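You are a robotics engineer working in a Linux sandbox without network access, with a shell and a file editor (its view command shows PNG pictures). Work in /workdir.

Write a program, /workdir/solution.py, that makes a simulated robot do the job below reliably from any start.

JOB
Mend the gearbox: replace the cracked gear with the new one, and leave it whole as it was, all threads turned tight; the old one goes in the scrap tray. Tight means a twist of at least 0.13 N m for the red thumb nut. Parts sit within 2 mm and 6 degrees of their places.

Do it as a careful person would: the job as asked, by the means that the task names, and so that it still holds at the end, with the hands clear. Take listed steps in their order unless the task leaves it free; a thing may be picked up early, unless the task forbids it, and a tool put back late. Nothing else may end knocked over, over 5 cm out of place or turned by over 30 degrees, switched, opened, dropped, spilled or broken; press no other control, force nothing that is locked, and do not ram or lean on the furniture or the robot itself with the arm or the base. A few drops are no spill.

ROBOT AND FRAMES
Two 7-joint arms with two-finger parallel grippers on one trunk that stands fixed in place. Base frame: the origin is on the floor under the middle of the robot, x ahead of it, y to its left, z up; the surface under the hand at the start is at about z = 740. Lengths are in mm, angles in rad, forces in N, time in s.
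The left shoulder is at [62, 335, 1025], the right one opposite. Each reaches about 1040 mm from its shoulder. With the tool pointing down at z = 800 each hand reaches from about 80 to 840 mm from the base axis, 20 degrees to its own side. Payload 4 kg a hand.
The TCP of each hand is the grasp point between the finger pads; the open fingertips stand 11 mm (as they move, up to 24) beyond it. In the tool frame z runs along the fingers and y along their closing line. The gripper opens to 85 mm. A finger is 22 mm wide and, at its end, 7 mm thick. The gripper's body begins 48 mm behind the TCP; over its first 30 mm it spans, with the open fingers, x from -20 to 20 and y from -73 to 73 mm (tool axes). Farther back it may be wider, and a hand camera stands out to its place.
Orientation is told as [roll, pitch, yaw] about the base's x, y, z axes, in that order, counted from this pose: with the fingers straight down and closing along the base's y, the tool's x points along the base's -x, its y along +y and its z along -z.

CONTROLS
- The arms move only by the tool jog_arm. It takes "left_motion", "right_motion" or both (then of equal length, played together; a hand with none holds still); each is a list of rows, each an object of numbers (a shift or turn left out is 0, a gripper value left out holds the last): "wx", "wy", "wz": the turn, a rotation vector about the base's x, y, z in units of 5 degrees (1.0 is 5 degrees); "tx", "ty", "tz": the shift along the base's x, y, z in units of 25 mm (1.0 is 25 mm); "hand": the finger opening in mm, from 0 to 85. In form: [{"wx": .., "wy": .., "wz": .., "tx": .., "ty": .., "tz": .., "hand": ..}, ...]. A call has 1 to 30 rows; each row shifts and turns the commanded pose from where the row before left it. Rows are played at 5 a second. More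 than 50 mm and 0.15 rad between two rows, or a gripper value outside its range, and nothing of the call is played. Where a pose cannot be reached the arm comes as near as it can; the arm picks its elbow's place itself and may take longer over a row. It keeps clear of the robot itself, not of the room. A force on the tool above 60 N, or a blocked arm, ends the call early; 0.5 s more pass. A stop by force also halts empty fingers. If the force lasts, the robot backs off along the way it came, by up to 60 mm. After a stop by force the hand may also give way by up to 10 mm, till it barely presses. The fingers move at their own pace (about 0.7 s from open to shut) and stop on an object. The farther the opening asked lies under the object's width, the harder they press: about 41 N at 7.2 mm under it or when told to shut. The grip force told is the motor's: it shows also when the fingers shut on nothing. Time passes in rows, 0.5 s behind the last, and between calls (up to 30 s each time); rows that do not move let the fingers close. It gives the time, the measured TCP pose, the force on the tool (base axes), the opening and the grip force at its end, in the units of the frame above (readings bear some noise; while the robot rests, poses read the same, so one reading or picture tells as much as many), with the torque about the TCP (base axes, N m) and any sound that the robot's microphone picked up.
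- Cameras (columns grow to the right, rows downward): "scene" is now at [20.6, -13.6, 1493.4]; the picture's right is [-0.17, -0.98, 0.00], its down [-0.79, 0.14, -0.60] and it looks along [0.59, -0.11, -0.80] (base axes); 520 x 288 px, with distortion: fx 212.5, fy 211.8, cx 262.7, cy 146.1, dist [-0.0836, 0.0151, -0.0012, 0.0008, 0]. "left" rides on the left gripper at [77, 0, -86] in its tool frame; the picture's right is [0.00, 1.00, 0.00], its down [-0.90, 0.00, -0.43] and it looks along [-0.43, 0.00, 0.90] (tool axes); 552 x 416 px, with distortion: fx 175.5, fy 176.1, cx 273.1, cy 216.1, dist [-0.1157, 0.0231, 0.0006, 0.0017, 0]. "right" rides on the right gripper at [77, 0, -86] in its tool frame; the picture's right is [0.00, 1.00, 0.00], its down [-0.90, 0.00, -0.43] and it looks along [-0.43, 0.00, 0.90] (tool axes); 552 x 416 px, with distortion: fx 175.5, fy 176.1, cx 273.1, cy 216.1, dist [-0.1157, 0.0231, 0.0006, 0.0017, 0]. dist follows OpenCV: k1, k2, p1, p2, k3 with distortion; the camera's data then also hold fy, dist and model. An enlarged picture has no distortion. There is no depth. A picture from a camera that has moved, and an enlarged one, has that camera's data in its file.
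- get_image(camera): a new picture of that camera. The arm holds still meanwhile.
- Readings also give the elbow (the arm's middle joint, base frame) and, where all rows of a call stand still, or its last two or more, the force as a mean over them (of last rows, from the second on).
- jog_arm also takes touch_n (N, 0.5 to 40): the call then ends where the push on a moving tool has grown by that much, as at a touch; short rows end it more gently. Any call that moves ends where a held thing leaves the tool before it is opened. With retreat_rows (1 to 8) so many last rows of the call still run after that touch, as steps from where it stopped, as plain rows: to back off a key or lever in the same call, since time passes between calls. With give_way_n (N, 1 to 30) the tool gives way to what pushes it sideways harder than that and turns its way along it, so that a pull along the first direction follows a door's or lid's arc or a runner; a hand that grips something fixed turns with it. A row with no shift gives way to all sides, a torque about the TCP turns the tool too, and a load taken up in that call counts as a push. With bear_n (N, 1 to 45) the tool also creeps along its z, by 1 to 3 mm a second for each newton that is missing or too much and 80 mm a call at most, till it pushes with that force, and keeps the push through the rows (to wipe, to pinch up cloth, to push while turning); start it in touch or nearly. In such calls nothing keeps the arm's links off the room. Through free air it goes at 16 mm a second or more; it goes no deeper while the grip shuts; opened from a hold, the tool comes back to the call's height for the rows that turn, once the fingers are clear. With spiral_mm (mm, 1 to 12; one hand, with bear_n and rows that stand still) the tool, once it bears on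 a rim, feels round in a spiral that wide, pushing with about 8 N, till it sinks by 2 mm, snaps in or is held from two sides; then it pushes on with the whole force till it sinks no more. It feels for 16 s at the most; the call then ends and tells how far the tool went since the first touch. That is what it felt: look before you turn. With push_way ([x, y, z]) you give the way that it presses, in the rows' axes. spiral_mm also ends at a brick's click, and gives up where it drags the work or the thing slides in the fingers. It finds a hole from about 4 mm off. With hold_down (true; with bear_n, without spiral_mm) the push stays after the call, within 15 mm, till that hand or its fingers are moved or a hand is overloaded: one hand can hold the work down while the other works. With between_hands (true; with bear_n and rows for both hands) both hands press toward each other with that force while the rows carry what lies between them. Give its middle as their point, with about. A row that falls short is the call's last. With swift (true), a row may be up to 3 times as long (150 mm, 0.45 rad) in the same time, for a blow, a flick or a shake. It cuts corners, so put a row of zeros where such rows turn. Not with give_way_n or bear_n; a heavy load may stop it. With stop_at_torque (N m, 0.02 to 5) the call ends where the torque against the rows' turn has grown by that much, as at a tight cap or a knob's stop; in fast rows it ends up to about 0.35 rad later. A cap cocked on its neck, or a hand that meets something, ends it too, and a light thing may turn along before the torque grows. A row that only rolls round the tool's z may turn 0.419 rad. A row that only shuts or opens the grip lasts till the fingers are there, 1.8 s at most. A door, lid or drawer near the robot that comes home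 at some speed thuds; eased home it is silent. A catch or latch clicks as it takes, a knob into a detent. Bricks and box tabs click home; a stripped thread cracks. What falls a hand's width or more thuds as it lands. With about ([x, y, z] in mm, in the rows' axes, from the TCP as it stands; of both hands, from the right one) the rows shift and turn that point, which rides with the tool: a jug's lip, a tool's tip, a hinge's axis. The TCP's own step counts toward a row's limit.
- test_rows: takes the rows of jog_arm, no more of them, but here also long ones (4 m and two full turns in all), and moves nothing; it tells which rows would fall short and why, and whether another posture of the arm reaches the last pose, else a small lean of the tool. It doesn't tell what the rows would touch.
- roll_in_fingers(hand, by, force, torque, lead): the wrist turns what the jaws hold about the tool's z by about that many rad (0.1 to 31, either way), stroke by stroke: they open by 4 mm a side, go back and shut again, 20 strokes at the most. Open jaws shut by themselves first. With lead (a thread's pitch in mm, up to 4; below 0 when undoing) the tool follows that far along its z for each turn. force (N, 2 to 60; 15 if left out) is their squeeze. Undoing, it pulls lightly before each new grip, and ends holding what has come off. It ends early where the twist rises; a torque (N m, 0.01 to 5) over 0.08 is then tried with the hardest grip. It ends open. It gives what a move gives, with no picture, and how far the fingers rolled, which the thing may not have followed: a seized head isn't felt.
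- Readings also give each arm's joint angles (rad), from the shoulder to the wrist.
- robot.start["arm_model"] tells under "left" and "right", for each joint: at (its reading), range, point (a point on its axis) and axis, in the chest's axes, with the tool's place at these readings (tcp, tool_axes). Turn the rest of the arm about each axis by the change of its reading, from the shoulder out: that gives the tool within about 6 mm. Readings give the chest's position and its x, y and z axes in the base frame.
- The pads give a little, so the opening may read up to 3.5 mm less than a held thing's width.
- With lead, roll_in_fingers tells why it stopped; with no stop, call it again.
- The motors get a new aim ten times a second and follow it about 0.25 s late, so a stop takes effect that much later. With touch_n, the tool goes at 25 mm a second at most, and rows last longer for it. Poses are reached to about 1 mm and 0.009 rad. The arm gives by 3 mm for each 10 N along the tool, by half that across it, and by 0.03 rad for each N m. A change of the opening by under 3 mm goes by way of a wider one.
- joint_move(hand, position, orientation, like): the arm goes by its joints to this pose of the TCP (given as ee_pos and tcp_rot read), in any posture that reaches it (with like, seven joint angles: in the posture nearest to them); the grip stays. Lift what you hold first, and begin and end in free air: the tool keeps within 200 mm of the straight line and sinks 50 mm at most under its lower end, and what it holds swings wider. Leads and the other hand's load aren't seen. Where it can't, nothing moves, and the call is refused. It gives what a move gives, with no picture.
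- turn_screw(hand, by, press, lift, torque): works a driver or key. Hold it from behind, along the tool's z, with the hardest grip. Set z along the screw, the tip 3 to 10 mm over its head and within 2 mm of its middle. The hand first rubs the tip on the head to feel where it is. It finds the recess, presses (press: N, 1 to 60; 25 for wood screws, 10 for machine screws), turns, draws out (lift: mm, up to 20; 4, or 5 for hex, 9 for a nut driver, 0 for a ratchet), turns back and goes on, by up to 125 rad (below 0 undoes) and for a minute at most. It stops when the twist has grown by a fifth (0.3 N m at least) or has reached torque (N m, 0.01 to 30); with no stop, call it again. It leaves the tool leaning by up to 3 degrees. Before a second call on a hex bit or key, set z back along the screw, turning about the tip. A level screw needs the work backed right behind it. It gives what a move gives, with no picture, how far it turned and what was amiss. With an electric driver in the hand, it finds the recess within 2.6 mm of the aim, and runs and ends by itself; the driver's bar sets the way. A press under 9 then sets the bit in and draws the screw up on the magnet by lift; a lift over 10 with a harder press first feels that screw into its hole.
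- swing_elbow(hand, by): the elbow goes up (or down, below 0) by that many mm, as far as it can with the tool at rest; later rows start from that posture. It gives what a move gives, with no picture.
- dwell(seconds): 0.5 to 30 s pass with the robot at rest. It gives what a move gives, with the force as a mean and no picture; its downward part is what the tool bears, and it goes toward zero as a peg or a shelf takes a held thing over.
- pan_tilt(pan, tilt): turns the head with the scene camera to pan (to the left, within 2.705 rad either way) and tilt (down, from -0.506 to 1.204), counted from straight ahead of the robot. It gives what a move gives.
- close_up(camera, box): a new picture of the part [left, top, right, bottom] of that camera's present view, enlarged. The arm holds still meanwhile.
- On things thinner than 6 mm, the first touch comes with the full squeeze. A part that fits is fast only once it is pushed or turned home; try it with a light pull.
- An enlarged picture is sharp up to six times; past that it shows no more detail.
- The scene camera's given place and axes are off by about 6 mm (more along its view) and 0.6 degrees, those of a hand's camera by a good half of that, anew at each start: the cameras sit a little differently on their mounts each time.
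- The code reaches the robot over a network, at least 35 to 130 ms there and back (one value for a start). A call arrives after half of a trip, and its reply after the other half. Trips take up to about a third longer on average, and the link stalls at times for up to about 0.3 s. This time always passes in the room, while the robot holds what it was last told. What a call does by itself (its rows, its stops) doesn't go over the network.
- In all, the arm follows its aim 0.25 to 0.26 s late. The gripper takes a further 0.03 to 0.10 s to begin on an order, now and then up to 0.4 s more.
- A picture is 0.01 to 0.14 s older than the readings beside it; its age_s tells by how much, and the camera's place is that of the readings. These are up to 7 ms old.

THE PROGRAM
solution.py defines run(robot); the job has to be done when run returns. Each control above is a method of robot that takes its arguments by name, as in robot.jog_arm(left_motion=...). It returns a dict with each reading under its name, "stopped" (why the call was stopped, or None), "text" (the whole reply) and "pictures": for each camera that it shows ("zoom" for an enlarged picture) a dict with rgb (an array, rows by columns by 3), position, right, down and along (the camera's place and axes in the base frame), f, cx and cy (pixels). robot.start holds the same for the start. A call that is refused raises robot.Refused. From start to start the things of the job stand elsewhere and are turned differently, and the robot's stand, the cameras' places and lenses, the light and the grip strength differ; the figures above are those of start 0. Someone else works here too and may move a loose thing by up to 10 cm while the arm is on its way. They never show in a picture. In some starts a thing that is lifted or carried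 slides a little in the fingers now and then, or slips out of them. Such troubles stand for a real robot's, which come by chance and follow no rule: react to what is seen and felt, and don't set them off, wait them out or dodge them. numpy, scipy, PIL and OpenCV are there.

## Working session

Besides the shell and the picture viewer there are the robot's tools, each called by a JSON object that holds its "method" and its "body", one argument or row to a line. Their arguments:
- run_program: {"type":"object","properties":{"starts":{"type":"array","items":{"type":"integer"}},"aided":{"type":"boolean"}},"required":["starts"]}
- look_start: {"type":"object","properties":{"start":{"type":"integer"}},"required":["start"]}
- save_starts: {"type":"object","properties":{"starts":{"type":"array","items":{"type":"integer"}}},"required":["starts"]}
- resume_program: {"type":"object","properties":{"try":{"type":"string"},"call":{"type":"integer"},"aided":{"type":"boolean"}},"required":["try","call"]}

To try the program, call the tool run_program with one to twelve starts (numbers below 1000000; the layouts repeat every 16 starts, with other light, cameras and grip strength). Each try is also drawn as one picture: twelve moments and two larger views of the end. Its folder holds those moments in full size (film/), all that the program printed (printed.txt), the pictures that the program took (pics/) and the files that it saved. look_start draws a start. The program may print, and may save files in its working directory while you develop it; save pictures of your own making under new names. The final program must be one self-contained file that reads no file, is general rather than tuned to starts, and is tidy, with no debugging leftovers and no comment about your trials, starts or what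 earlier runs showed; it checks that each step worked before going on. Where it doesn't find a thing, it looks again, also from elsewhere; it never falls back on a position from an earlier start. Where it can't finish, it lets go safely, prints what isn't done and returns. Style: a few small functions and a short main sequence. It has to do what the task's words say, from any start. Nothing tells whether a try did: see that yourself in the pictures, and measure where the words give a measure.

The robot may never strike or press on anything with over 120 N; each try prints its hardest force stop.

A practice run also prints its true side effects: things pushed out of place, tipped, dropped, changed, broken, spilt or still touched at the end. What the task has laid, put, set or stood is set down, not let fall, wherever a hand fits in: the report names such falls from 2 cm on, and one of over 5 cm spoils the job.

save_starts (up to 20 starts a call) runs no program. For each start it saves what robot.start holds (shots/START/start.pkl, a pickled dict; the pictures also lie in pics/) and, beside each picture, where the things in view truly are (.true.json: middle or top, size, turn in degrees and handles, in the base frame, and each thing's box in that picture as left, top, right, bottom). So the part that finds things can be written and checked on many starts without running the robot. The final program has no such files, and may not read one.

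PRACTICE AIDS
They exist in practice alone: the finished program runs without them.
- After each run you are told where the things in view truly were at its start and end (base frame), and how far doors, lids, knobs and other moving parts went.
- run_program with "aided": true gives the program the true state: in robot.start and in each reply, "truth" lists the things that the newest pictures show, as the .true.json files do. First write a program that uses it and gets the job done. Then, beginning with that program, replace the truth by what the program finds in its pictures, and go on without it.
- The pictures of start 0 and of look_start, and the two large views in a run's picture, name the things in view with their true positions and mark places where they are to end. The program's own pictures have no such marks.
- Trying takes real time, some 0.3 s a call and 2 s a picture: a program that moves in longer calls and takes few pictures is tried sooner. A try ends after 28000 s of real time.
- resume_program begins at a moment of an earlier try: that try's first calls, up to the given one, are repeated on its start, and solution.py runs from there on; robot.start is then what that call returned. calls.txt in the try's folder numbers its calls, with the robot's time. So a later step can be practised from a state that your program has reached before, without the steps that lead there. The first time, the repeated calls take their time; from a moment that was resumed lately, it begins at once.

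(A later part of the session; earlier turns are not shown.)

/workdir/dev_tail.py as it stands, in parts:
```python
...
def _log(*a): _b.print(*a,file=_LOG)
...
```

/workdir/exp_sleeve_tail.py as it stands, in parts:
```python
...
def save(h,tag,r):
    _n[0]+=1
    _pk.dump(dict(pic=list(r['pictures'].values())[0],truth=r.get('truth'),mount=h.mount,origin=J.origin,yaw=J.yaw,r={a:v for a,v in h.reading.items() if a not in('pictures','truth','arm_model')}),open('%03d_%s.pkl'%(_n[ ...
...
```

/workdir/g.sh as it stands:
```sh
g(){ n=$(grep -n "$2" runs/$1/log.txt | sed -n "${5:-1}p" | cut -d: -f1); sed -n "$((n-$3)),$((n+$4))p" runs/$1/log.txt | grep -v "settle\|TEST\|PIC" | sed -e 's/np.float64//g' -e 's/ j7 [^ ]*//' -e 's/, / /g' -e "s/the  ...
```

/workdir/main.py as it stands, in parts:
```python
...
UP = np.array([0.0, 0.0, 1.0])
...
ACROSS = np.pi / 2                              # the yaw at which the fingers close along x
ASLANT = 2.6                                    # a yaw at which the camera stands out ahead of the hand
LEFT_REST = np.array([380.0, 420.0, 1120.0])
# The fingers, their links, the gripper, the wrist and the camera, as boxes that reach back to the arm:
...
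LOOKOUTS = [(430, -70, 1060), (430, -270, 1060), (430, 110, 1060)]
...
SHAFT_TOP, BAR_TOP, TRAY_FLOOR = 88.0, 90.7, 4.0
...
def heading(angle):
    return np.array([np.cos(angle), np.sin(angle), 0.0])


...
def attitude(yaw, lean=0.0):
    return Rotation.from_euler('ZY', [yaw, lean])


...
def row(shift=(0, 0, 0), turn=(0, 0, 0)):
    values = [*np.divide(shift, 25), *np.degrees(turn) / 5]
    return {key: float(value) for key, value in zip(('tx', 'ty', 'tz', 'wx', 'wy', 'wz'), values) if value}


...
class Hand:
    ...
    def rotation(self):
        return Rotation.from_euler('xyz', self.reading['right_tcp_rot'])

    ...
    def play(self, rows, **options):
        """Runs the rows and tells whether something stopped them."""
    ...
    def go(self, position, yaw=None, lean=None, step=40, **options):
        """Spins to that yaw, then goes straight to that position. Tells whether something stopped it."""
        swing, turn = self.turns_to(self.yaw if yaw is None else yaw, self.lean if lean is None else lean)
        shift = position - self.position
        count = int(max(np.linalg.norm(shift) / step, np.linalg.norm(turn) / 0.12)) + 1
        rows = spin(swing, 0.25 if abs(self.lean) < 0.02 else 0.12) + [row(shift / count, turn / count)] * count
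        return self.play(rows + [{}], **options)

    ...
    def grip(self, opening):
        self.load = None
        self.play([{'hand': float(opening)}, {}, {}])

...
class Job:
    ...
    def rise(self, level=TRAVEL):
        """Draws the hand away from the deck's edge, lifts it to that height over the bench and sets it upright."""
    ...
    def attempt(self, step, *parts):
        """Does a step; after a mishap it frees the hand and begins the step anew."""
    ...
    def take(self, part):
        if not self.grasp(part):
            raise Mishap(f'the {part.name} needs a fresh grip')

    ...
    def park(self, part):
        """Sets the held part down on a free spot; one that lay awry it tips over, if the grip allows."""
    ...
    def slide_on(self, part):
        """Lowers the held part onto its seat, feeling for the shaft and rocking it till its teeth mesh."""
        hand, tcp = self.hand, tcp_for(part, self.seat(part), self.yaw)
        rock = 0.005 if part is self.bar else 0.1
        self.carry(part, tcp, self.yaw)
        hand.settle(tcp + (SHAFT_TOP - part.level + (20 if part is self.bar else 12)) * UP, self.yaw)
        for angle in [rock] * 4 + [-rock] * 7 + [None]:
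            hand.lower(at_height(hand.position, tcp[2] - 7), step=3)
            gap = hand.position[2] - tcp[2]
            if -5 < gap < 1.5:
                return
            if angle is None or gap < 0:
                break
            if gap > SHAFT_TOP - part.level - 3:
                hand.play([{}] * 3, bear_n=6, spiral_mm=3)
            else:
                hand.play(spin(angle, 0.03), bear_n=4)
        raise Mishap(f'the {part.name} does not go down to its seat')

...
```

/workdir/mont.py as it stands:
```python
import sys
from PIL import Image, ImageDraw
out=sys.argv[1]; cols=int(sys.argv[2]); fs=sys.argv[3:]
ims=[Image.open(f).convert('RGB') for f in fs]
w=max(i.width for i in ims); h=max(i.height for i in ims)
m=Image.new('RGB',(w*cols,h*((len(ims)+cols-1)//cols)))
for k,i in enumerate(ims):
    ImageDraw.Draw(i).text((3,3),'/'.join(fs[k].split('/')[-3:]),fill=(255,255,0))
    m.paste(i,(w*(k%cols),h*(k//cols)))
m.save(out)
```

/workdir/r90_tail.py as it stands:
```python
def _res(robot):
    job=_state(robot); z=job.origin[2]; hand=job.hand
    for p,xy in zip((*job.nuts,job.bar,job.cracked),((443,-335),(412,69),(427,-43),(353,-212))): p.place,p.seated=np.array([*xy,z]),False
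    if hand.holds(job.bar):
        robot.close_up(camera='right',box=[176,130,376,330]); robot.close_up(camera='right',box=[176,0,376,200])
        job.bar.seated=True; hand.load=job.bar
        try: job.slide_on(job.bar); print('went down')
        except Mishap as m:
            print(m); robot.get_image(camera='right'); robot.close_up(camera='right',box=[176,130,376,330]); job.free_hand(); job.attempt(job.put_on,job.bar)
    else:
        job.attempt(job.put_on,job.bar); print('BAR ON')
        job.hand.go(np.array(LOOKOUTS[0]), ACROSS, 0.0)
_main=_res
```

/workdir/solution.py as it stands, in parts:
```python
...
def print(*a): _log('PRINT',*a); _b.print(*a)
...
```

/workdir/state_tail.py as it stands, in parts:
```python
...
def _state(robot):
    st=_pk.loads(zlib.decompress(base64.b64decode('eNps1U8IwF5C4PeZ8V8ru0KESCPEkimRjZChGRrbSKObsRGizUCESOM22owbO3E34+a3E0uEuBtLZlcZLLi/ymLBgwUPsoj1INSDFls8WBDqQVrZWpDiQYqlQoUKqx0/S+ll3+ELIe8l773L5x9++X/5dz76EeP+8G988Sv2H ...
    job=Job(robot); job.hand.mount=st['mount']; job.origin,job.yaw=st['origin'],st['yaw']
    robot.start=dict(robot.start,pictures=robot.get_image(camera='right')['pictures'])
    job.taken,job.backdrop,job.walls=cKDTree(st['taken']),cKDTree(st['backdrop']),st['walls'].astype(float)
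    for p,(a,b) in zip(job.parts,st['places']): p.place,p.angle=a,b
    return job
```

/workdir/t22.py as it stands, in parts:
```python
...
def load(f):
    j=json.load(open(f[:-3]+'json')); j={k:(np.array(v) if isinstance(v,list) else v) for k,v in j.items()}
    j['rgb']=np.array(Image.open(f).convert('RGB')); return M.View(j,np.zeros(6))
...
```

```bash
cd /workdir; cp main_v11.py solution.py; sed -e 's/np.float64//g' -e 's/ j7 .*el \[[^]]*\]//' -e 's/, / /g' -e "s/lies on the row.*//" -e 's/_res>//' -e 's/stopped in row . (right hand): //' runs/047_start90/log.txt | cut -c1-250; python3 - <<'EOF'
import pickle,glob
from PIL import Image
for i,f in enumerate(sorted(glob.glob('runs/047_start90/*.pkl'))):
    d=pickle.load(open(f,'rb'))
    print(f[17:50],[{k:v for k,v in t.items() if k in('middle','turn','size')} for t in (d['truth'] or []) if 'bar' in str(t.get('name',t))])
    Image.fromarray(d['pic']['rgb']).save('/tmp/q%d.png'%i)
EOF
python3 mont.py m1.png 3 $(ls /tmp/q[0-5].png)
```

```text
1 PIC 001__res-_state.pkl None
2 PIC 002__res.pkl [176 130 376 330]
3 PIC 003__res.pkl [176 0 376 200]
4 slide_on>carry>rise>go 575.8 [532.9 -110.1 879.8] [0.005 0.0 1.571] F [0.0 -0.4 -0.9] Mz -0.03 w 23.9 38.7 
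5 slide_on>carry>follow 576.8 [533.9 -110.1 880.1] [0.005 0.0 1.571] F [0.1 0.4 -0.7] Mz 0.0 w 23.9 38.5 
6 slide_on>settle>go 577.7 [533.0 -110.0 874.1] [0.005 0.0 1.571] F [0.1 -0.4 -1.1] Mz -0.02 w 23.9 38.8 
7 slide_on>lower>go 580.4 [533.1 -110.5 851.6] [-0.002 0.0 1.569] F [1.4 0.0 0.1] Mz 0.1 w 23.9 38.4 ["stopped in row 10 (right hand): touch 
8 slide_on 597.6 [534.3 -108.4 851.4] [0.008 0.044 1.545] F [0.02 -0.46 4.53] Mz 0.58 w 24.5 39.3 ['the right tool went since the first touch: [0.9 1.8 -0.5]']
9 slide_on>lower>go 598.7 [534.2 -108.6 851.4] [0.007 0.042 1.545] F [1.6 0.8 -1.2] Mz 0.33 w 24.5 38.9 ["touch 
10 slide_on 615.7 [533.9 -109.8 850.4] [-0.007 0.052 1.547] F [0.25 -0.11 4.34] Mz 0.78 w 24.5 38.8 ['the right tool went since the first touch: [-0.3 -0.8 -0.6]']
11 slide_on>lower>go 616.8 [533.9 -109.8 850.4] [-0.007 0.052 1.547] F [-0.4 0.1 0.1] Mz 0.59 w 24.5 38.7 ["touch 
12 slide_on 617.5 [533.9 -109.8 850.4] [-0.005 0.053 1.545] F [-0.9 -1.2 2.5] Mz 0.81 w 24.5 39.1 
13 slide_on>lower>go 618.6 [534.0 -109.8 850.4] [-0.005 0.053 1.545] F [0.9 0.8 1.0] Mz 0.3 w 24.5 38.2 ["touch 
14 slide_on 619.4 [534.0 -109.8 850.4] [-0.004 0.053 1.545] F [-0.3 0.0 2.3] Mz 0.58 w 24.5 38.8 
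15 slide_on>lower>go 620.5 [534.0 -109.8 850.4] [-0.005 0.053 1.545] F [1.0 1.7 0.2] Mz 0.3 w 24.5 38.9 ["touch 
16 slide_on 621.3 [534.1 -109.8 850.4] [0.002 0.052 1.544] F [1.0 2.1 1.7] Mz 0.52 w 24.5 38.8 
17 slide_on>lower>go 622.4 [534.1 -109.8 850.4] [0.002 0.052 1.544] F [1.8 2.0 0.0] Mz 0.29 w 24.5 39.5 ["touch 
18 slide_on 623.2 [534.1 -109.8 850.4] [0.0 0.052 1.544] F [-0.2 2.0 2.4] Mz 0.79 w 24.5 39.0 
19 slide_on>lower>go 624.3 [534.1 -109.8 850.4] [0.0 0.052 1.546] F [0.3 0.6 1.1] Mz 0.37 w 24.5 38.8 ["touch 
20 slide_on 625.0 [534.1 -109.9 850.4] [0.0 0.051 1.539] F [0.0 2.3 1.8] Mz 0.91 w 24.5 38.2 
21 slide_on>lower>go 626.1 [534.1 -110.0 850.4] [0.002 0.051 1.545] F [0.4 1.2 -0.1] Mz 0.63 w 24.5 38.9 ["touch 
22 slide_on 626.9 [534.2 -109.9 850.4] [0.005 0.058 1.538] F [-0.7 2.5 2.5] Mz 0.91 w 24.5 38.7 
23 slide_on>lower>go 628.0 [534.1 -109.9 850.4] [0.0 0.058 1.537] F [-1.4 1.4 0.0] Mz 0.57 w 24.5 39.3 ["touch 
24 slide_on 628.8 [534.1 -109.9 850.4] [0.0 0.057 1.532] F [-2.5 -0.1 2.7] Mz 0.98 w 24.5 38.6 
25 slide_on>lower>go 629.9 [534.2 -109.9 850.4] [0.004 0.058 1.536] F [-3.1 0.7 0.4] Mz 0.7 w 24.5 39.1 ["touch 
26 slide_on 630.7 [534.1 -110.0 850.4] [-0.002 0.058 1.531] F [-3.6 -0.8 2.4] Mz 0.97 w 24.8 38.6 
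27 slide_on>lower>go 631.8 [534.1 -109.9 850.4] [0.0 0.058 1.539] F [-0.7 1.1 -0.2] Mz 0.34 w 24.1 38.7 ["touch 
28 slide_on 632.6 [534.1 -109.9 850.4] [0.0 0.058 1.539] F [-1.3 0.5 1.9] Mz 0.31 w 24.1 38.8 
29 slide_on>lower>go 633.7 [534.0 -109.8 850.4] [-0.002 0.058 1.539] F [0.2 0.8 0.3] Mz 0.36 w 24.1 38.3 ["touch 
PRINT the bar does not go down to its seat
30 PIC 004__res.pkl None
31 PIC 005__res.pkl [176 130 376 330]
32 TEST every row is in reach
  # choose ('bar' [105.0 180.0 0.0] [1.57 0.0] 'crowd' (0.0))
33 free_hand>park>set_down>carry>rise>go 635.2 [533.5 -110.1 880.4] [0.0 0.057 1.519] F [-0.4 0.2 -0.9] Mz -0.02 w 24.0 38.6 
34 free_hand>park>set_down>carry>follow 637.0 [436.7 -49.6 811.4] [0.004 0.056 1.531] F [-1.1 2.2 0.2] Mz -0.02 w 0.0 31.4 ['the held thing left the tool; the commanded pose is now the measured one']
PRINT the bar slipped out of the fingers
35 free_hand>grip 638.5 [439.1 -52.2 812.0] [0.002 0.058 1.525] F [0.15 0.01 -0.16] Mz 0.02 w 25.8 0.0 
36 free_hand>rise>go 640.5 [438.5 -52.5 889.7] [0.002 0.058 1.525] F [-0.6 0.0 -0.3] Mz 0.03 w 25.8 0.1 
37 put_on:bar>take>grasp>grip 641.9 [438.5 -52.4 889.6] [0.002 0.058 1.525] F [0.02 0.03 -0.03] Mz 0.0 w 38.0 0.2 
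38 put_on:bar>take>grasp>go 643.4 [534.0 -112.4 892.3] [0.0 -0.002 1.574] F [-0.4 -0.9 -0.1] Mz 0.02 w 38.0 0.1 
39 put_on:bar>take>grasp>lower>go 644.5 [533.6 -109.1 882.4] [0.0 -0.002 1.574] F [-0.5 -0.7 -0.9] Mz -0.01 w 38.0 0.1 
40 put_on:bar>take>grasp>lower>go 646.7 [533.5 -108.5 846.9] [0.002 -0.002 1.566] F [-0.7 -0.3 -0.4] Mz -0.01 w 38.0 0.1 
41 put_on:bar>take>grasp>settle>go 647.7 [533.5 -109.7 848.6] [0.002 0.004 1.569] F [0.0 -0.3 0.1] Mz -0.02 w 38.0 0.0 
42 put_on:bar>take>grasp>settle 648.7 [533.3 -110.1 848.5] [0.002 0.004 1.569] F [1.0 0.4 -0.2] Mz -0.02 w 38.0 0.0 
43 put_on:bar>take>grasp>settle 649.6 [533.3 -110.0 848.6] [0.002 0.004 1.569] F [-0.1 0.1 -0.2] Mz -0.01 w 38.0 0.1 
44 put_on:bar>take>grasp>settle 650.6 [533.3 -110.2 847.4] [0.002 0.004 1.569] F [-0.2 0.5 0.1] Mz 0.04 w 38.0 0.0 
45 put_on:bar>take>grasp>grip 652.2 [533.9 -110.2 847.5] [0.0 0.004 1.569] F [1.27 0.07 0.34] Mz 0.02 w 6.3 38.8 
PRINT the fingers missed the bar
46 free_hand>grip 653.5 [532.8 -110.1 847.4] [0.0 0.004 1.569] F [0.13 -0.01 -0.05] Mz -0.02 w 25.7 0.1 
47 free_hand>rise>go 654.9 [533.6 -110.0 890.0] [-0.002 0.003 1.569] F [0.1 -0.9 0.4] Mz 0.03 w 25.7 0.1 
48 put_on:bar>take>grasp>locate>g>close_in>sight>go 656.5 [436.5 -2.5 930.4] [-0.002 0.003 1.571] F [-0.1 -0.1 0.0] Mz -0.02 w 25.7 0.1 
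49 PIC 006__res-put_on_bar-take-grasp-locate-g-close_in-sight-look.pkl [164 23 382 250]
50 put_on:bar>take>grasp>locate>g>close_in>sight>go 658.0 [435.9 -19.1 930.7] [0.0 0.003 1.569] F [0.5 -0.6 -0.1] Mz -0.02 w 25.7 0.1 
51 PIC 007__res-put_on_bar-take-grasp-locate-g-close_in-sight-look.pkl [165 25 382 251]
  # close_in ('bar' True [434.7 -63.7 740.4] (1.573) np.False_)
52 TEST every row is in reach
  # choose ('bar' [46.0 99.0 0.0] [1.57 0.0] 'crowd' (0.0))
53 put_on:bar>take>grasp>grip 660.5 [436.0 -19.0 930.5] [0.0 0.003 1.569] F [0.12 -0.16 -0.08] Mz -0.01 w 38.2 0.1 
54 put_on:bar>take>grasp>go 663.7 [434.0 -66.5 889.8] [0.0 -0.005 1.578] F [-0.1 -0.3 0.7] Mz 0.0 w 38.2 0.2 
55 put_on:bar>take>grasp>lower>go 668.0 [433.3 -61.9 803.0] [0.002 0.002 1.57] F [0.5 0.2 -0.5] Mz -0.02 w 38.2 0.2 
56 put_on:bar>take>grasp>lower>go 670.4 [435.2 -63.3 765.6] [0.002 0.002 1.57] F [-0.7 0.5 0.1] Mz -0.03 w 38.2 0.2 
57 put_on:bar>take>grasp>settle>go 671.4 [435.3 -63.1 765.9] [0.002 0.0 1.57] F [-0.5 -0.6 -0.4] Mz 0.01 w 38.2 0.0 
58 put_on:bar>take>grasp>settle 672.3 [434.2 -62.9 766.0] [0.002 0.0 1.57] F [-0.3 0.9 0.3] Mz 0.0 w 38.2 0.1 
59 put_on:bar>take>grasp>settle 673.3 [435.4 -64.1 766.0] [0.002 0.0 1.57] F [-0.5 -0.4 -0.1] Mz -0.04 w 38.2 0.0 
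60 put_on:bar>take>grasp>settle 674.3 [435.4 -64.1 765.9] [0.002 0.002 1.57] F [-0.3 0.4 0.2] Mz 0.0 w 38.2 0.1 
61 put_on:bar>take>grasp>settle 675.2 [434.4 -63.9 766.0] [0.002 0.0 1.57] F [0.3 0.1 -0.4] Mz -0.01 w 38.2 0.1 
62 put_on:bar>take>grasp>grip 676.6 [434.4 -63.9 766.0] [0.002 0.0 1.57] F [0.16 -0.15 0.28] Mz -0.01 w 23.9 38.7 
63 put_on:bar>slide_on>carry>rise>go 678.0 [433.8 -63.8 808.5] [0.002 0.0 1.57] F [-0.3 0.1 -1.9] Mz 0.02 w 23.9 38.7 
64 put_on:bar>slide_on>carry>follow 679.8 [533.7 -110.1 878.8] [-0.002 0.0 1.571] F [0.4 0.3 -1.2] Mz -0.04 w 23.9 38.6 
65 put_on:bar>slide_on>settle>go 680.7 [533.0 -109.7 874.0] [-0.002 0.0 1.571] F [-0.2 -0.5 -2.1] Mz 0.01 w 23.9 38.5 
66 put_on:bar>slide_on>lower>go 683.6 [533.4 -110.6 848.4] [-0.002 0.0 1.571] F [0.8 0.0 1.1] Mz -0.1 w 23.9 39.0 ["stopped in row 12 (right hand): touch 
67 put_on:bar>grip 685.0 [532.9 -110.3 848.0] [0.0 0.0 1.578] F [0.19 0.02 0.38] Mz -0.02 w 37.8 0.0 
68 put_on:bar>rise>go 686.4 [532.8 -109.8 891.1] [-0.002 0.0 1.578] F [0.3 -0.7 0.1] Mz -0.02 w 37.8 0.1 
cpu 2.259274674
001__res-_state.pkl [{'size': [226.0, 24.0, 8.0]}]
002__res.pkl [{'size': [226.0, 24.0, 8.0]}]
003__res.pkl [{'size': [226.0, 24.0, 8.0]}]
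004__res.pkl [{'size': [226.0, 24.0, 8.0]}]
005__res.pkl [{'size': [226.0, 24.0, 8.0]}]
006__res-put_on_bar-take-grasp-lo [{'size': [226.0, 24.0, 8.0]}]
007__res-put_on_bar-take-grasp-lo [{'size': [226.0, 24.0, 8.0]}]
```

View /workdir/m1.png

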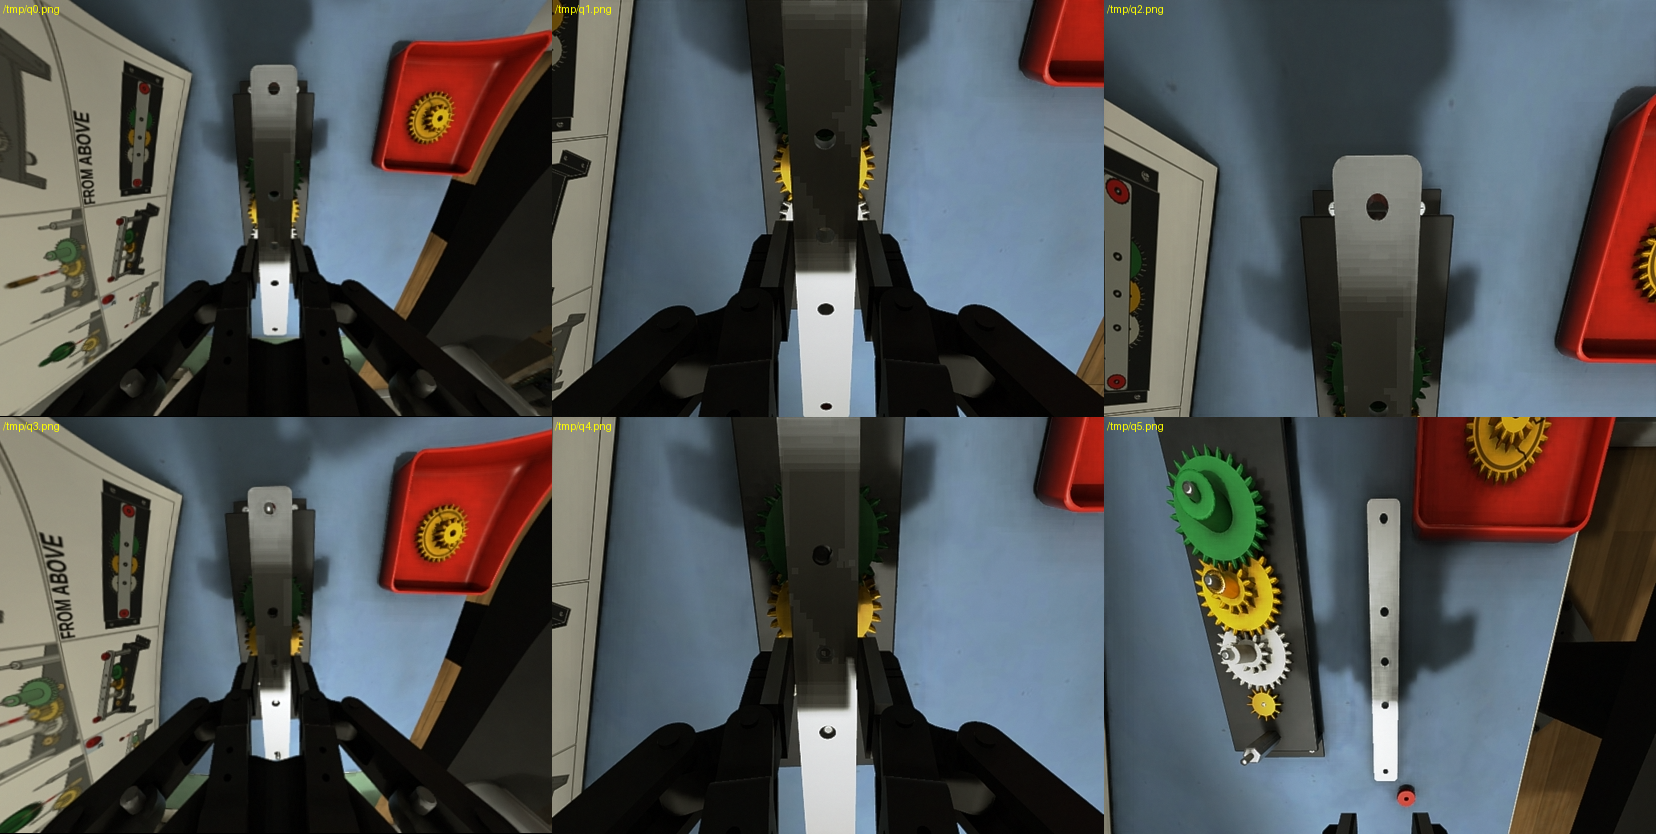

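```bash
cd /workdir && python3 - <<'EOF'
import pickle,glob
for i,f in enumerate(sorted(glob.glob('runs/047_start90/*.pkl'))):
    d=pickle.load(open(f,'rb'))
    print(f[17:24],d['r']['right_ee_pos'],[{k:v for k,v in t.items() if k not in('size','boxes','box')} for t in (d['truth'] or []) if 'bar' in str(t.get('name',t))])
EOF
grep -h "put_on:.*>slide_on>lower>go" runs/0[34]*/log.txt | head -0; python3 - <<'EOF'
import glob,re
import numpy as np
lv={'new':(45,9.2),'green':(55,10.2),'sleeve':(63,3.2),'bar':(82,1.2)}
out={k:[] for k in lv}
for f in sorted(glob.glob('/workdir/runs/0[2-4]*/log.txt')):
    L=open(f).read().split('\n'); z=None; cur=None
    for l in L:
        m=re.search(r'find_gearbox \(\[[^,]*, [^,]*, ([\d.]+)',l)
        if m: z=float(m[1])
        m=re.search(r'put_on:(\w+)>slide_on>lower>go [\d.]+ \[[^,]*, [^,]*, ([\d.]+)',l)
        if m and z:
            if cur is None: cur=[]; out[m[1]].append(cur)
            cur.append(round(float(m[2])-z-sum(lv[m[1]])-24.3,1))
        elif '>slide_on ' not in l: cur=None
for k,v in out.items():
    print(k,len(v),'first-time gaps',np.percentile([c[0] for c in v if len(c)==1],[0,10,50,90,100]),'others',[c[:3]+c[-1:] if len(c)>4 else c for c in v if len(c)>1][:14])
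EOF
```

```text
001__re [533.5, -110.0, 873.9] [{'name': 'bridge bar', 'centre': [534.0, -110.0, 849.0], 'yaw': -90.0, 'tilt': 0, 'foot_top_z': [844.0, 854.0]}]
002__re [533.5, -110.0, 873.9] [{'name': 'bridge bar', 'centre': [534.0, -110.0, 849.0], 'yaw': -90.0, 'tilt': 0, 'foot_top_z': [844.0, 854.0]}]
003__re [533.5, -110.0, 873.9] [{'name': 'bridge bar', 'centre': [534.0, -110.0, 849.0], 'yaw': -90.0, 'tilt': 0, 'foot_top_z': [844.0, 854.0]}]
004__re [534.0, -109.8, 850.4] [{'name': 'bridge bar', 'centre': [534.0, -111.0, 827.0], 'yaw': -90.0, 'tilt': 0, 'foot_top_z': [822.0, 831.0]}]
005__re [534.0, -109.8, 850.4] [{'name': 'bridge bar', 'centre': [534.0, -111.0, 827.0], 'yaw': -90.0, 'tilt': 0, 'foot_top_z': [822.0, 831.0]}]
006__re [436.5, -2.5, 930.4] [{'name': 'bridge bar', 'centre': [435.0, -63.0, 744.0], 'yaw': -90.0, 'tilt': 180, 'foot_top_z': [740.0, 748.0]}]
007__re [435.9, -19.1, 930.7] [{'name': 'bridge bar', 'centre': [435.0, -63.0, 744.0], 'yaw': -90.0, 'tilt': 180, 'foot_top_z': [740.0, 748.0]}]
new 23 first-time gaps [-0.4  -0.37  0.05  0.4   1.1 ] others [[44.0, 8.5, 0.5], [42.5, -0.1], [41.6, -0.8], [8.4, -0.1], [43.1, -0.4], [43.1, -0.8], [43.9, 0.5], [43.2, 0.0], [42.4, 0.3], [43.4, -0.5], [22.6, 0.2]]
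green 21 first-time gaps [-0.4  -0.32 -0.2   0.34  0.5 ] others [[8.0, 0.1], [6.6, 0.3], [7.4, -0.3], [1.7, 0.4], [8.1, 0.2], [34.2, 0.7], [33.3, 6.6, -0.3], [33.6, 0.3], [33.6, 6.8, -0.2], [8.0, 0.1], [8.0, 0.2], [7.6, -0.2]]
sleeve 21 first-time gaps [-0.9 -0.5  0.   0.7  1. ] others [[25.2, -0.5], [24.6, -0.9], [25.0, -0.1], [24.0, -0.6], [24.8, -0.7]]
bar 20 first-time gaps [0.2  0.3  0.6  1.05 1.2 ] others [[12.1, -0.3], [14.1, 0.4], [14.0, 0.1], [12.9, 0.5]]
```

```bash
cd /workdir && python3 - <<'EOF'
s=open('main.py').read()
def rep(a,b):
    global s
    assert s.count(a)==1,(s.count(a),a)
    s=s.replace(a,b)
rep('''        for angle in [rock] * 4 + [-rock] * 7 + [None]:
''','''        for tries, angle in enumerate([rock] * 4 + [-rock] * 7 + [None]):
''')
rep('''            if -5 < gap < 1.5:
''','''            if -SLIDE < gap < (1.5 if tries < 4 else SLIDE):
''')
rep('''            if gap > SHAFT_TOP - part.level - 3:
''','''            if gap > max(SHAFT_TOP - part.level - 3, SLIDE):
''')
rep('''LEFT_REST = ''','''SLIDE = 5.0                                     # a held part may have slid this far in the fingers
LEFT_REST = ''')
open('main.py','w').write(s)
EOF
cat main.py dev_tail.py state_tail.py r90_tail.py > solution.py && python3 -m py_compile solution.py; grep -n "force" runs/045_start15/log.txt | grep -v "touch" | sed -e 's/ j7 .*el \[[^]]*\]//' -e 's/, / /g' | cut -c1-260 | head -8; grep -n "choose\|close_in.*True\|peek (" runs/045_start15/log.txt | sed -e 's/np.float64//g' -e 's/, / /g'| sed -n 20,44p | cut -c1-130
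```

```text
459:377 _behind>test>again>park>set_down>carry>rise>go 569.7 [483.8 -69.4 849.4] [-0.009 0.042 1.571] F [-0.3 -1.0 -4.2] Mz -0.04 w 23.7 38.9 ['stops so far: 1 the hardest at 60 N' 'stopped in row 6 (right hand): the force on the tool passed its limit at 60 N 
487:401 _behind>test>again>park>set_down>carry>rise>go 604.6 [484.3 -67.4 838.5] [0.019 0.026 1.571] F [-0.7 -0.2 3.3] Mz -0.18 w 24.0 38.9 ['stops so far: 2 the hardest at 60 N' 'stopped in row 6 (right hand): the force on the tool passed its limit at 60 N (t
503:415 _behind>test>again>park>set_down>carry>rise>go 623.6 [483.9 -64.9 828.2] [-0.002 0.002 1.567] F [2.5 -0.5 -1.7] Mz 0.03 w 23.6 38.7 ['stops so far: 3 the hardest at 60 N' 'stopped in row 4 (right hand): the force on the tool passed its limit at 60 N (t
519:429 _behind>test>again>park>set_down>carry>rise>go 642.6 [484.0 -66.1 828.3] [0.012 0.003 1.571] F [-0.6 -0.1 -0.8] Mz 0.04 w 23.6 38.9 ['stops so far: 4 the hardest at 60 N' 'stopped in row 4 (right hand): the force on the tool passed its limit at 60 N (t
535:443 _behind>test>again>park>set_down>carry>rise>go 661.7 [484.1 -67.7 839.3] [0.01 0.024 1.571] F [-1.0 -2.4 5.1] Mz 0.05 w 23.7 38.7 ['stops so far: 5 the hardest at 60 N' 'stopped in row 6 (right hand): the force on the tool passed its limit at 60 N (the
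547:453 _behind>test>again>park>set_down>carry>rise>go 676.8 [483.6 -65.8 829.6] [-0.014 0.007 1.571] F [1.2 -1.3 -0.5] Mz 0.1 w 23.5 38.8 ['stops so far: 6 the hardest at 60 N' 'stopped in row 4 (right hand): the force on the tool passed its limit at 60 N (th
239:  # close_in ('new gear' True [569.7 -61.6 755.2] (1.893) False)
241:  # choose ('new gear' [-2.0 -85.0 15.0] [3.07 0.6] 'crowd' (7.5))
254:  # close_in ('new gear' True [571.1 -61.8 740.2] (2.078) False)
256:  # choose ('new gear' [-2.0 -86.0 0.0] [3.06 0.48] 'crowd' (33.2))
298:  # close_in ('new gear' True [572.6 -64.1 752.2] (1.976) False)
300:  # choose ('new gear' [-4.0 -88.0 12.0] [2.96 0.6] 'crowd' (12.3))
368:  # close_in ('new gear' True [571.7 -63.8 740.2] (2.304) False)
370:  # choose ('new gear' [-4.0 -87.0 0.0] [3.09 0.48] 'crowd' (37.1))
444:  # peek ('new gear' False [571.7 -63.8 740.2])
458:  # choose ('new gear' [0.0 140.0 0.0] [1.58 0.0] 'crowd' (0.0))
474:  # choose ('new gear' [0.0 140.0 0.0] [1.57 0.0] 'crowd' (0.0))
486:  # choose ('new gear' [0.0 140.0 0.0] [1.57 0.0] 'crowd' (0.0))
502:  # choose ('new gear' [0.0 140.0 0.0] [1.57 0.0] 'crowd' (0.0))
518:  # choose ('new gear' [0.0 140.0 0.0] [1.57 0.0] 'crowd' (0.0))
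534:  # choose ('new gear' [0.0 140.0 0.0] [1.57 0.0] 'crowd' (0.0))
546:  # choose ('new gear' [0.0 140.0 0.0] [1.58 0.0] 'crowd' (0.0))
610:  # choose ('thumb nut' [-75.0 140.0 0.0] [2.94 0.0] 'crowd' (0.0))
619:  # close_in ('thumb nut' True [344.7 -135.4 740.2] (3.142) False)
621:  # choose ('thumb nut' [-75.0 140.0 0.0] [1.57 0.0] 'crowd' (0.0))
638:  # close_in ('thumb nut' True [539.4 -101.5 740.2] 0.0 False)
640:  # choose ('thumb nut' [-42.0 -55.0 0.0] [0.0 -0.12] 'crowd' (23.1))
651:  # choose ('thumb nut' [-75.0 140.0 0.0] [1.5 -0.12] 'crowd' (0.0))
661:  # close_in ('thumb nut' True [345.1 -135.1 740.2] (1.571) False)
663:  # choose ('thumb nut' [-75.0 140.0 0.0] [1.57 0.0] 'crowd' (0.0))
673:  # choose ('thumb nut' [-75.0 140.0 0.0] [1.57 0.0] 'crowd' (0.0))
```

{"method": "resume_program", "body": {
  "try": "046_start90",
  "call": 346,
  "aided": true
}}

```text
start 90: the program ran to its end; ended at 717 s after 41 calls; force stops 0; side effects: none; picture: runs/048_start90/film.png
truly, at the start (base frame, mm): white gear middle [534.0, -76.0, 799.0], turned -90.0 degrees; new gear middle [507.0, -370.0, 749.0], turned -103.0 degrees; green gear middle [534.0, -153.0, 808.0], turned -90.0 degrees; bridge bar middle [534.0, -110.0, 826.0], turned -90.0 degrees; red thumb nut middle [534.0, -8.0, 836.0], turned -90.0 degrees; red thumb nut middle [534.0, -212.0, 836.0], turned -90.0 degrees; cracked gear middle [534.0, -114.0, 794.0], turned -90.0 degrees; scrap tray top [354.0, -212.0, 744.0], turned -91.0 degrees; motor pinion middle [534.0, -38.0, 781.0], turned to 0.0 degrees (shut 0.0, open 360.0); gearbox leaflet middle [783.0, -90.0, 873.0], turned -111.0 degrees; scrap tray middle [354.0, -212.0, 754.0], turned -91.0 degrees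; black plug middle [500.0, 317.0, 745.0], turned -90.0 degrees
truly, at the end (base frame, mm): white gear middle [534.0, -76.0, 799.0], turned -90.0 degrees; new gear middle [534.0, -114.0, 794.0], turned -102.0 degrees; green gear middle [534.0, -152.0, 808.0], turned -86.0 degrees; brass sleeve middle [534.0, -115.0, 812.0], turned -59.0 degrees; bridge bar middle [533.0, -109.0, 826.0], turned -90.0 degrees; red thumb nut middle [412.0, 69.0, 746.0], turned -77.0 degrees; red thumb nut middle [443.0, -335.0, 746.0], turned -77.0 degrees; cracked gear middle [353.0, -212.0, 753.0], turned -90.0 degrees; scrap tray top [354.0, -212.0, 744.0], turned -91.0 degrees; motor pinion middle [534.0, -38.0, 781.0], turned to 0.0 degrees (shut 0.0, open 360.0); scrap tray middle [354.0, -212.0, 754.0], turned -91.0 degrees; gearbox leaflet middle [783.0, -90.0, 873.0], turned -111.0 degrees; black lead middle [392.0, 362.0, 743.0]; blue lead middle [392.0, 522.0, 743.0]; black plug middle [500.0, 407.0, 745.0], turned -90.0 degrees; blue plug middle [500.0, 477.0, 745.0], turned -90.0 degrees
truly, parts that move: motor pinion turns from 0 (shut) to 360 (open) degrees: 0 at the start, 0 to 0 on the way, 0 at the end
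the bar does not go down to its seat
```

```bash
cd /workdir; cat > lg.sh <<'EOF'
sed -e 's/np.float64//g' -e 's/ j7 .*el \[[^]]*\]//' -e 's/, / /g' -e "s/lies on the row.*//" -e 's/_res>//' -e 's/stopped in row [0-9]* (right hand): //' -e 's/ Mz [^ ]*//' runs/$1/log.txt | grep -v "settle\|TEST\|PIC" | cut -c1-200
EOF
sh lg.sh 048_start90; sed -i 's/    if hand.holds(job.bar):/    if False:/' r90_tail.py; cat main.py dev_tail.py state_tail.py r90_tail.py > solution.py; sed -n 445,462p runs/045_start15/log.txt | sed -e 's/ j7 .*el \[[^]]*\]//' -e 's/, / /g' | cut -c1-200
```

```text
4 slide_on>carry>follow 664.7 [533.8 -113.2 882.0] [-0.005 0.0 1.569] F [0.0 -0.4 0.2] w 25.9 0.0 
10 slide_on>lower>go 672.7 [532.1 -110.9 839.2] [0.004 0.007 1.569] F [-0.2 0.4 0.3] w 25.9 0.0 
PRINT the bar does not go down to its seat
  # choose ('bar' [105.0 180.0 0.0] [1.57 0.0] 'crowd' (0.0))
14 free_hand>park>set_down>carry>rise>go 674.4 [532.7 -111.7 880.3] [0.002 0.007 1.569] F [0.9 0.0 0.2] w 25.9 0.0 
15 free_hand>park>set_down>carry>follow 676.7 [353.3 -3.5 809.4] [0.002 0.007 1.571] F [-0.2 -0.6 -0.7] w 25.9 0.0 
16 free_hand>park>set_down>lower>go 678.9 [353.9 -5.2 776.0] [0.002 0.0 1.571] F [0.4 0.0 -0.3] w 25.9 0.1 
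17 free_hand>park>set_down>lower>go 680.3 [353.7 -5.3 771.5] [0.003 0.0 1.571] F [-0.7 -0.2 0.9] w 25.9 0.2 ["touch 
18 free_hand>park>set_down>grip 682.1 [353.9 -4.5 771.6] [0.003 0.0 1.571] F [0.05 -0.08 -0.11] w 38.1 0.1 
19 free_hand>park>set_down>rise>go 684.4 [353.1 -4.8 890.4] [-0.002 -0.005 1.573] F [0.7 -0.2 -0.7] w 38.1 0.0 
20 free_hand>grip 685.8 [353.1 -4.8 890.4] [-0.002 -0.005 1.573] F [-0.21 0.0 0.22] w 46.1 0.0 
21 put_on:bar>take>grasp>locate>g>close_in>sight>go 687.0 [353.9 40.2 930.5] [-0.002 0.002 1.572] F [1.2 -0.2 0.2] w 46.1 0.1 
23 put_on:bar>take>grasp>locate>g>close_in>sight>go 688.5 [347.2 22.2 930.0] [-0.002 0.0 1.572] F [-0.1 0.9 1.0] w 46.1 0.2 
  # close_in ('bar' True [346.3 -23.3 740.4] (1.582) np.False_)
  # choose ('bar' [87.0 187.0 0.0] [1.58 0.0] 'crowd' (0.0))
26 put_on:bar>take>grasp>grip 690.5 [347.2 22.3 929.8] [-0.002 0.002 1.572] F [0.06 0.09 -0.19] w 37.7 0.1 
27 put_on:bar>take>grasp>go 693.8 [345.0 -23.9 891.5] [0.0 0.0 1.581] F [0.7 0.4 -0.5] w 37.7 0.1 
28 put_on:bar>take>grasp>lower>go 698.3 [346.6 -24.2 798.5] [0.0 0.0 1.581] F [1.2 0.1 -0.4] w 37.7 0.0 
29 put_on:bar>take>grasp>lower>go 700.5 [347.2 -23.7 766.7] [0.0 0.0 1.581] F [0.4 -0.7 0.6] w 37.7 0.1 
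31 put_on:bar>take>grasp>grip 703.0 [346.0 -23.5 765.6] [0.0 0.0 1.581] F [-0.01 -0.13 0.55] w 24.1 39.1 
32 put_on:bar>slide_on>carry>rise>go 704.4 [346.2 -23.1 807.8] [-0.001 0.0 1.581] F [0.0 -0.3 -1.0] w 24.1 39.0 
33 put_on:bar>slide_on>carry>follow 706.8 [533.5 -110.8 881.3] [-0.001 0.0 1.581] F [0.0 -0.1 -1.6] w 24.1 38.5 
39 put_on:bar>slide_on>lower>go 714.4 [533.4 -109.8 848.0] [0.002 -0.002 1.567] F [0.9 0.8 -0.7] w 24.1 39.1 ["touch 
40 put_on:bar>grip 715.8 [532.3 -109.8 848.0] [0.002 -0.002 1.567] F [-0.27 -0.24 -0.03] w 38.5 0.1 
41 put_on:bar>rise>go 717.1 [533.8 -110.2 890.1] [0.0 -0.002 1.567] F [-0.3 -1.0 -0.1] w 38.5 0.1 
cpu 1.625621876
PRINT the new gear is not in sight
365 _behind>test>free_hand>grip 552.0 [340.5 -7.7 890.0] [0.0 -0.002 1.571] F [0.05 0.13 -0.21] Mz 0.01 w 34.8 0.1 
366 _behind>test>again>take>grasp>grip 553.4 [340.5 -7.7 890.0] [0.0 -0.002 1.571] F [0.13 0.18 -0.25] Mz 0.0 w 40.9 0.1 
367 _behind>test>again>take>grasp>go 555.0 [484.2 -66.4 889.6] [0.007 -0.001 1.569] F [1.1 0.7 -0.7] Mz -0.03 w 40.9 0.1 
368 _behind>test>again>take>grasp>lower>go 557.5 [485.7 -64.0 854.0] [-0.004 0.002 1.569] F [0.7 0.0 -0.1] Mz -0.05 w 40.9 0.0 
369 _behind>test>again>take>grasp>lower>go 559.9 [484.7 -63.9 818.4] [-0.004 0.002 1.569] F [0.7 0.0 0.0] Mz -0.02 w 40.9 0.1 
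370 _behind>test>again>take>grasp>settle>go 561.0 [486.0 -63.8 819.2] [0.005 -0.002 1.578] F [-0.3 0.0 -0.6] Mz -0.01 w 40.9 0.1 
371 _behind>test>again>take>grasp>settle 562.0 [484.5 -64.5 819.3] [0.005 -0.002 1.578] F [0.0 -0.4 0.8] Mz -0.03 w 40.9 0.0 
372 _behind>test>again>take>grasp>settle 563.1 [484.5 -64.5 819.2] [0.005 -0.002 1.578] F [0.4 -0.1 0.2] Mz -0.03 w 40.9 0.1 
373 _behind>test>again>take>grasp>settle 564.1 [484.4 -64.7 817.8] [0.005 -0.002 1.578] F [-0.6 -0.6 0.1] Mz 0.01 w 40.9 0.1 
374 _behind>test>again>take>grasp>settle 565.2 [484.8 -63.7 819.0] [0.005 -0.002 1.578] F [-0.7 0.0 0.0] Mz -0.01 w 40.9 0.0 
375 _behind>test>again>take>grasp>grip 566.9 [484.6 -63.7 819.0] [0.007 -0.002 1.578] F [-0.54 0.03 0.21] Mz 0.01 w 27.8 39.5 
376 TEST every row is in reach
  # choose ('new gear' [0.0 140.0 0.0] [1.58 0.0] 'crowd' np.float64(0.0))
377 _behind>test>again>park>set_down>carry>rise>go 569.7 [483.8 -69.4 849.4] [-0.009 0.042 1.571] F [-0.3 -1.0 -4.2] Mz -0.04 w 23.7 38.9 ['stops so far: 1 the hardest at 60 N' 'stopped in row 6 (righ
PRINT the new gear slipped out of the fingers
378 _behind>test>free_hand>grip 572.0 [483.8 -69.4 849.4] [-0.009 0.044 1.57] F [0.81 0.09 -2.41] Mz 0.01 w 31.6 0.0 ['stops so far: 1 the hardest at 60 N']
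379 _behind>test>free_hand>rise>go 573.5 [484.6 -68.1 878.8] [0.0 0.042 1.571] F [0.1 0.1 0.0] Mz 0.01 w 31.6 0.0 ['stops so far: 1 the hardest at 60 N']
```

{"method": "resume_program", "body": {
  "try": "046_start90",
  "call": 346,
  "aided": true
}}

```text
start 90: the program ran to its end; ended at 696 s after 23 calls; force stops 0; side effects: none; picture: runs/049_start90/film.png
truly, at the start (base frame, mm): white gear middle [534.0, -76.0, 799.0], turned -90.0 degrees; new gear middle [507.0, -370.0, 749.0], turned -103.0 degrees; green gear middle [534.0, -153.0, 808.0], turned -90.0 degrees; bridge bar middle [534.0, -110.0, 826.0], turned -90.0 degrees; red thumb nut middle [534.0, -8.0, 836.0], turned -90.0 degrees; red thumb nut middle [534.0, -212.0, 836.0], turned -90.0 degrees; cracked gear middle [534.0, -114.0, 794.0], turned -90.0 degrees; scrap tray top [354.0, -212.0, 744.0], turned -91.0 degrees; motor pinion middle [534.0, -38.0, 781.0], turned to 0.0 degrees (shut 0.0, open 360.0); gearbox leaflet middle [783.0, -90.0, 873.0], turned -111.0 degrees; scrap tray middle [354.0, -212.0, 754.0], turned -91.0 degrees; black plug middle [500.0, 317.0, 745.0], turned -90.0 degrees
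truly, at the end (base frame, mm): white gear middle [534.0, -76.0, 799.0], turned -90.0 degrees; new gear middle [534.0, -114.0, 794.0], turned -102.0 degrees; green gear middle [534.0, -152.0, 808.0], turned -86.0 degrees; brass sleeve middle [534.0, -115.0, 812.0], turned -59.0 degrees; bridge bar middle [534.0, -109.0, 826.0], turned -90.0 degrees; red thumb nut middle [412.0, 69.0, 746.0], turned -77.0 degrees; red thumb nut middle [443.0, -335.0, 746.0], turned -77.0 degrees; cracked gear middle [353.0, -212.0, 753.0], turned -90.0 degrees; scrap tray top [354.0, -212.0, 744.0], turned -91.0 degrees; motor pinion middle [534.0, -38.0, 781.0], turned to 0.0 degrees (shut 0.0, open 360.0); scrap tray middle [354.0, -212.0, 754.0], turned -91.0 degrees; black lead middle [392.0, 362.0, 743.0]; blue lead middle [392.0, 522.0, 743.0]; black plug middle [500.0, 407.0, 745.0], turned -90.0 degrees; blue plug middle [500.0, 477.0, 745.0], turned -90.0 degrees; black plug middle [500.0, 317.0, 745.0], turned -90.0 degrees
truly, parts that move: motor pinion turns from 0 (shut) to 360 (open) degrees: 0 at the start, 0 to 0 on the way, 0 at the end
BAR ON
```

```bash
cd /workdir; sh lg.sh 049_start90 | head -8; cut -c1-200 inj_tail.py | head -60; cut -c1-200 behind_tail.py | head -50
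```

```text
2 put_on:bar>take>grasp>locate>g>close_in>sight>go 662.8 [427.4 -1.0 930.2] [0.002 0.0 1.573] F [0.0 -0.4 0.2] w 25.9 0.0 
4 put_on:bar>take>grasp>locate>g>close_in>sight>go 664.8 [344.7 21.6 930.2] [0.0 0.0 1.573] F [-0.6 -1.1 0.5] w 25.9 0.0 
  # close_in ('bar' True [346.1 -23.2 740.4] (1.582) np.False_)
  # choose ('bar' [87.0 187.0 -0.0] [1.58 0.0] 'crowd' (0.0))
7 put_on:bar>take>grasp>grip 667.3 [345.1 21.6 929.9] [0.002 0.0 1.573] F [-0.17 0.12 -0.23] w 38.0 0.1 
8 put_on:bar>take>grasp>go 670.5 [346.2 -23.4 888.6] [-0.007 0.002 1.581] F [0.1 0.3 -0.3] w 38.0 0.2 
9 put_on:bar>take>grasp>lower>go 674.8 [346.6 -23.1 803.5] [0.002 0.002 1.58] F [0.1 -0.8 -0.7] w 38.0 0.2 
10 put_on:bar>take>grasp>lower>go 677.2 [346.4 -23.2 763.8] [0.002 0.0 1.58] F [0.3 -0.8 -1.0] w 38.0 0.1 

# ---- fault injection (development only)
import random as _rd
_ARM={'on':None}
_attempt=Job.attempt
def _att(s,step,*parts):
    if parts:
        _rd.seed(str((s.origin.round(3).tolist(),step.__name__,parts[0].name,parts[0].along)))
        _ARM['on']=_rd.choice(['rise']*2+['follow']*6+['lower']*2) if _rd.random()<_P.get(parts[0].name,1) else None
        if step.__name__=='put_on' and _ARM['on']=='lower': _ARM['on']='follow'
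    return _attempt(s,step,*parts)
_att.__name__='attempt'; Job.attempt=_att
_P={}
_play=Hand.play
def play(s,rows,**o):
    f=_sys._getframe(1); st=[]
    while f: st.append(f.f_code.co_name); f=f.f_back
    if s.load and _ARM['on'] in st and ('carry' in st or 'set_down' in st):
        k=_rd.randrange(max(len(rows)-1,1)); _ARM['on']=None
        rows=[dict(r) for r in rows[:k+3]][:28]; k=min(k,len(rows)-1); rows[k]['hand']=s.reading['right_grip_width']+5
        rows+=[{},{'hand':0.0}]
        _log('INJECT',s.load.name,st[:3],k,len(rows))
    return _play(s,rows,**o)
Hand.play=play
def print(*a): _log('PRINT',*a)

# ---- drop parts behind the deck (development only)
import random as _rd
def _behind(robot):
    job=Job(robot); hand=job.hand; take_up_posture(hand); job.attempt(job.find_gearbox)
    _rd.seed(str(job.origin.round(3)))
    def again(part):
        job.take(part); job.park(part)
    def drop(part):
        job.take(part); job.rise()
        goal=job.origin+[_rd.uniform(42,72),_rd.uniform(-90,40),OVER_GEARBOX+part.reach+FINGERTIP]
        hand.go(goal,ACROSS,0.0); _log('INJECT',part.name,goal)
        try: hand.play([{'hand':hand.reading['right_grip_width']+5},{},{},{'hand':0.0}])
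        except Mishap: job.free_hand()
    def test(part):
        job.attempt(drop,part)
        try: job.attempt(again,part); print('RECOVERED',part.name)
        except Mishap as m: print('LOST',part.name); return False
        return True
    try:
        test(job.new) and test(job.new) and test(job.new)
        job.attempt(job.take_off,job.nuts[0]); test(job.nuts[0]) and test(job.nuts[0])
    except Mishap as m: print('Stopped',m)
    job.hand.go(np.array(LOOKOUTS[0]), ACROSS, 0.0)
_main=_behind
def print(*a): _log('PRINT',*a)
```

```bash
cd /workdir && cat > r90_tail.py <<'EOF'
def _res(robot):
    job=_state(robot); z=job.origin[2]; hand=job.hand; bar=job.bar
    for p,xy in zip((*job.nuts,job.bar,job.cracked),((443,-335),(412,69),(346,-23),(353,-212))): p.place,p.seated=np.array([*xy,z]),False
    L={}
    def truth(tag):
        r=robot.r.get_image(camera='right'); _log('TRUTH',tag,[(t['name'],t.get('centre'),t.get('yaw'),t.get('tilt')) for t in r['truth'] if 'bar' in t['name'] or 'nut' in t['name']])
    def rows(side,pos,rot,step=30):
        r=robot.last; sh=np.array(pos)-r[side+'_ee_pos']; tu=(rot*Rotation.from_euler('xyz',r[side+'_tcp_rot']).inv()).as_rotvec()
        n=int(max(np.linalg.norm(sh)/step,np.linalg.norm(tu)/0.12))+1
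        return [row(sh/n,tu/n)]*n+[{}]
    def left(rw,**o): hand.reading=robot.jog_arm(left_motion=rw,**o)
    def stand(x,y,a=0):
        job.take(bar); job.rise()
        Rr=Rotation.from_rotvec([0,-np.pi/4,0])*attitude(ACROSS); Rl=Rotation.from_rotvec([0,np.pi/4,0])*attitude(-ACROSS)
        hand.play(rows('right',[480,-30,960],Rr)); hand.play(rows('right',[480,-30,960],Rr))
        c=hand.position-21.5*hand.rotation.apply(UP); g=c+[0,75,0]+18*Rl.apply(UP)
        robot.joint_move(hand='left',position=[480,260,1040],orientation=[0,0,-ACROSS])
        left([{'hand':24.}]+rows('left',g+[0,90,0],Rl)); left(rows('left',g+[0,70,0],Rl)); left(rows('left',g,Rl,15)); left([{'hand':0.},{}])
        hand.grip(40); hand.play(rows('right',hand.position+60*Rr.apply(UP),Rr)); hand.play(rows('right',[440,-260,1020],attitude(ACROSS)))
        Ru=attitude(a-ACROSS); p=np.array([x,y,z+30])+75*heading(ACROSS+a)
        left(rows('left',p+130*UP,Ru)); left(rows('left',p+14*UP,Ru,20)); left(rows('left',p-6*UP,Ru,2),touch_n=3)
        left([{'hand':20.},{}]); left(rows('left',p+200*UP,Ru,20)); left(rows('left',LEFT_REST,Ru))
        bar.place=np.array([x-20,y+15,z]); hand.go(np.array(LOOKOUTS[0]),ACROSS,0.0); truth('stood')
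    def again(part): job.take(part)
    for a in ((454,-59,-0.05),(470,-120,0.03),(375,0,0.15)):
        job.attempt(stand,*a)
        job.attempt(again,bar); job.park(bar); hand.go(np.array(LOOKOUTS[0]),ACROSS,0.0); truth('recovered')
_main=_res
EOF
cat main.py dev_tail.py state_tail.py r90_tail.py > solution.py && python3 -m py_compile solution.py
```

```text
(no output)
```

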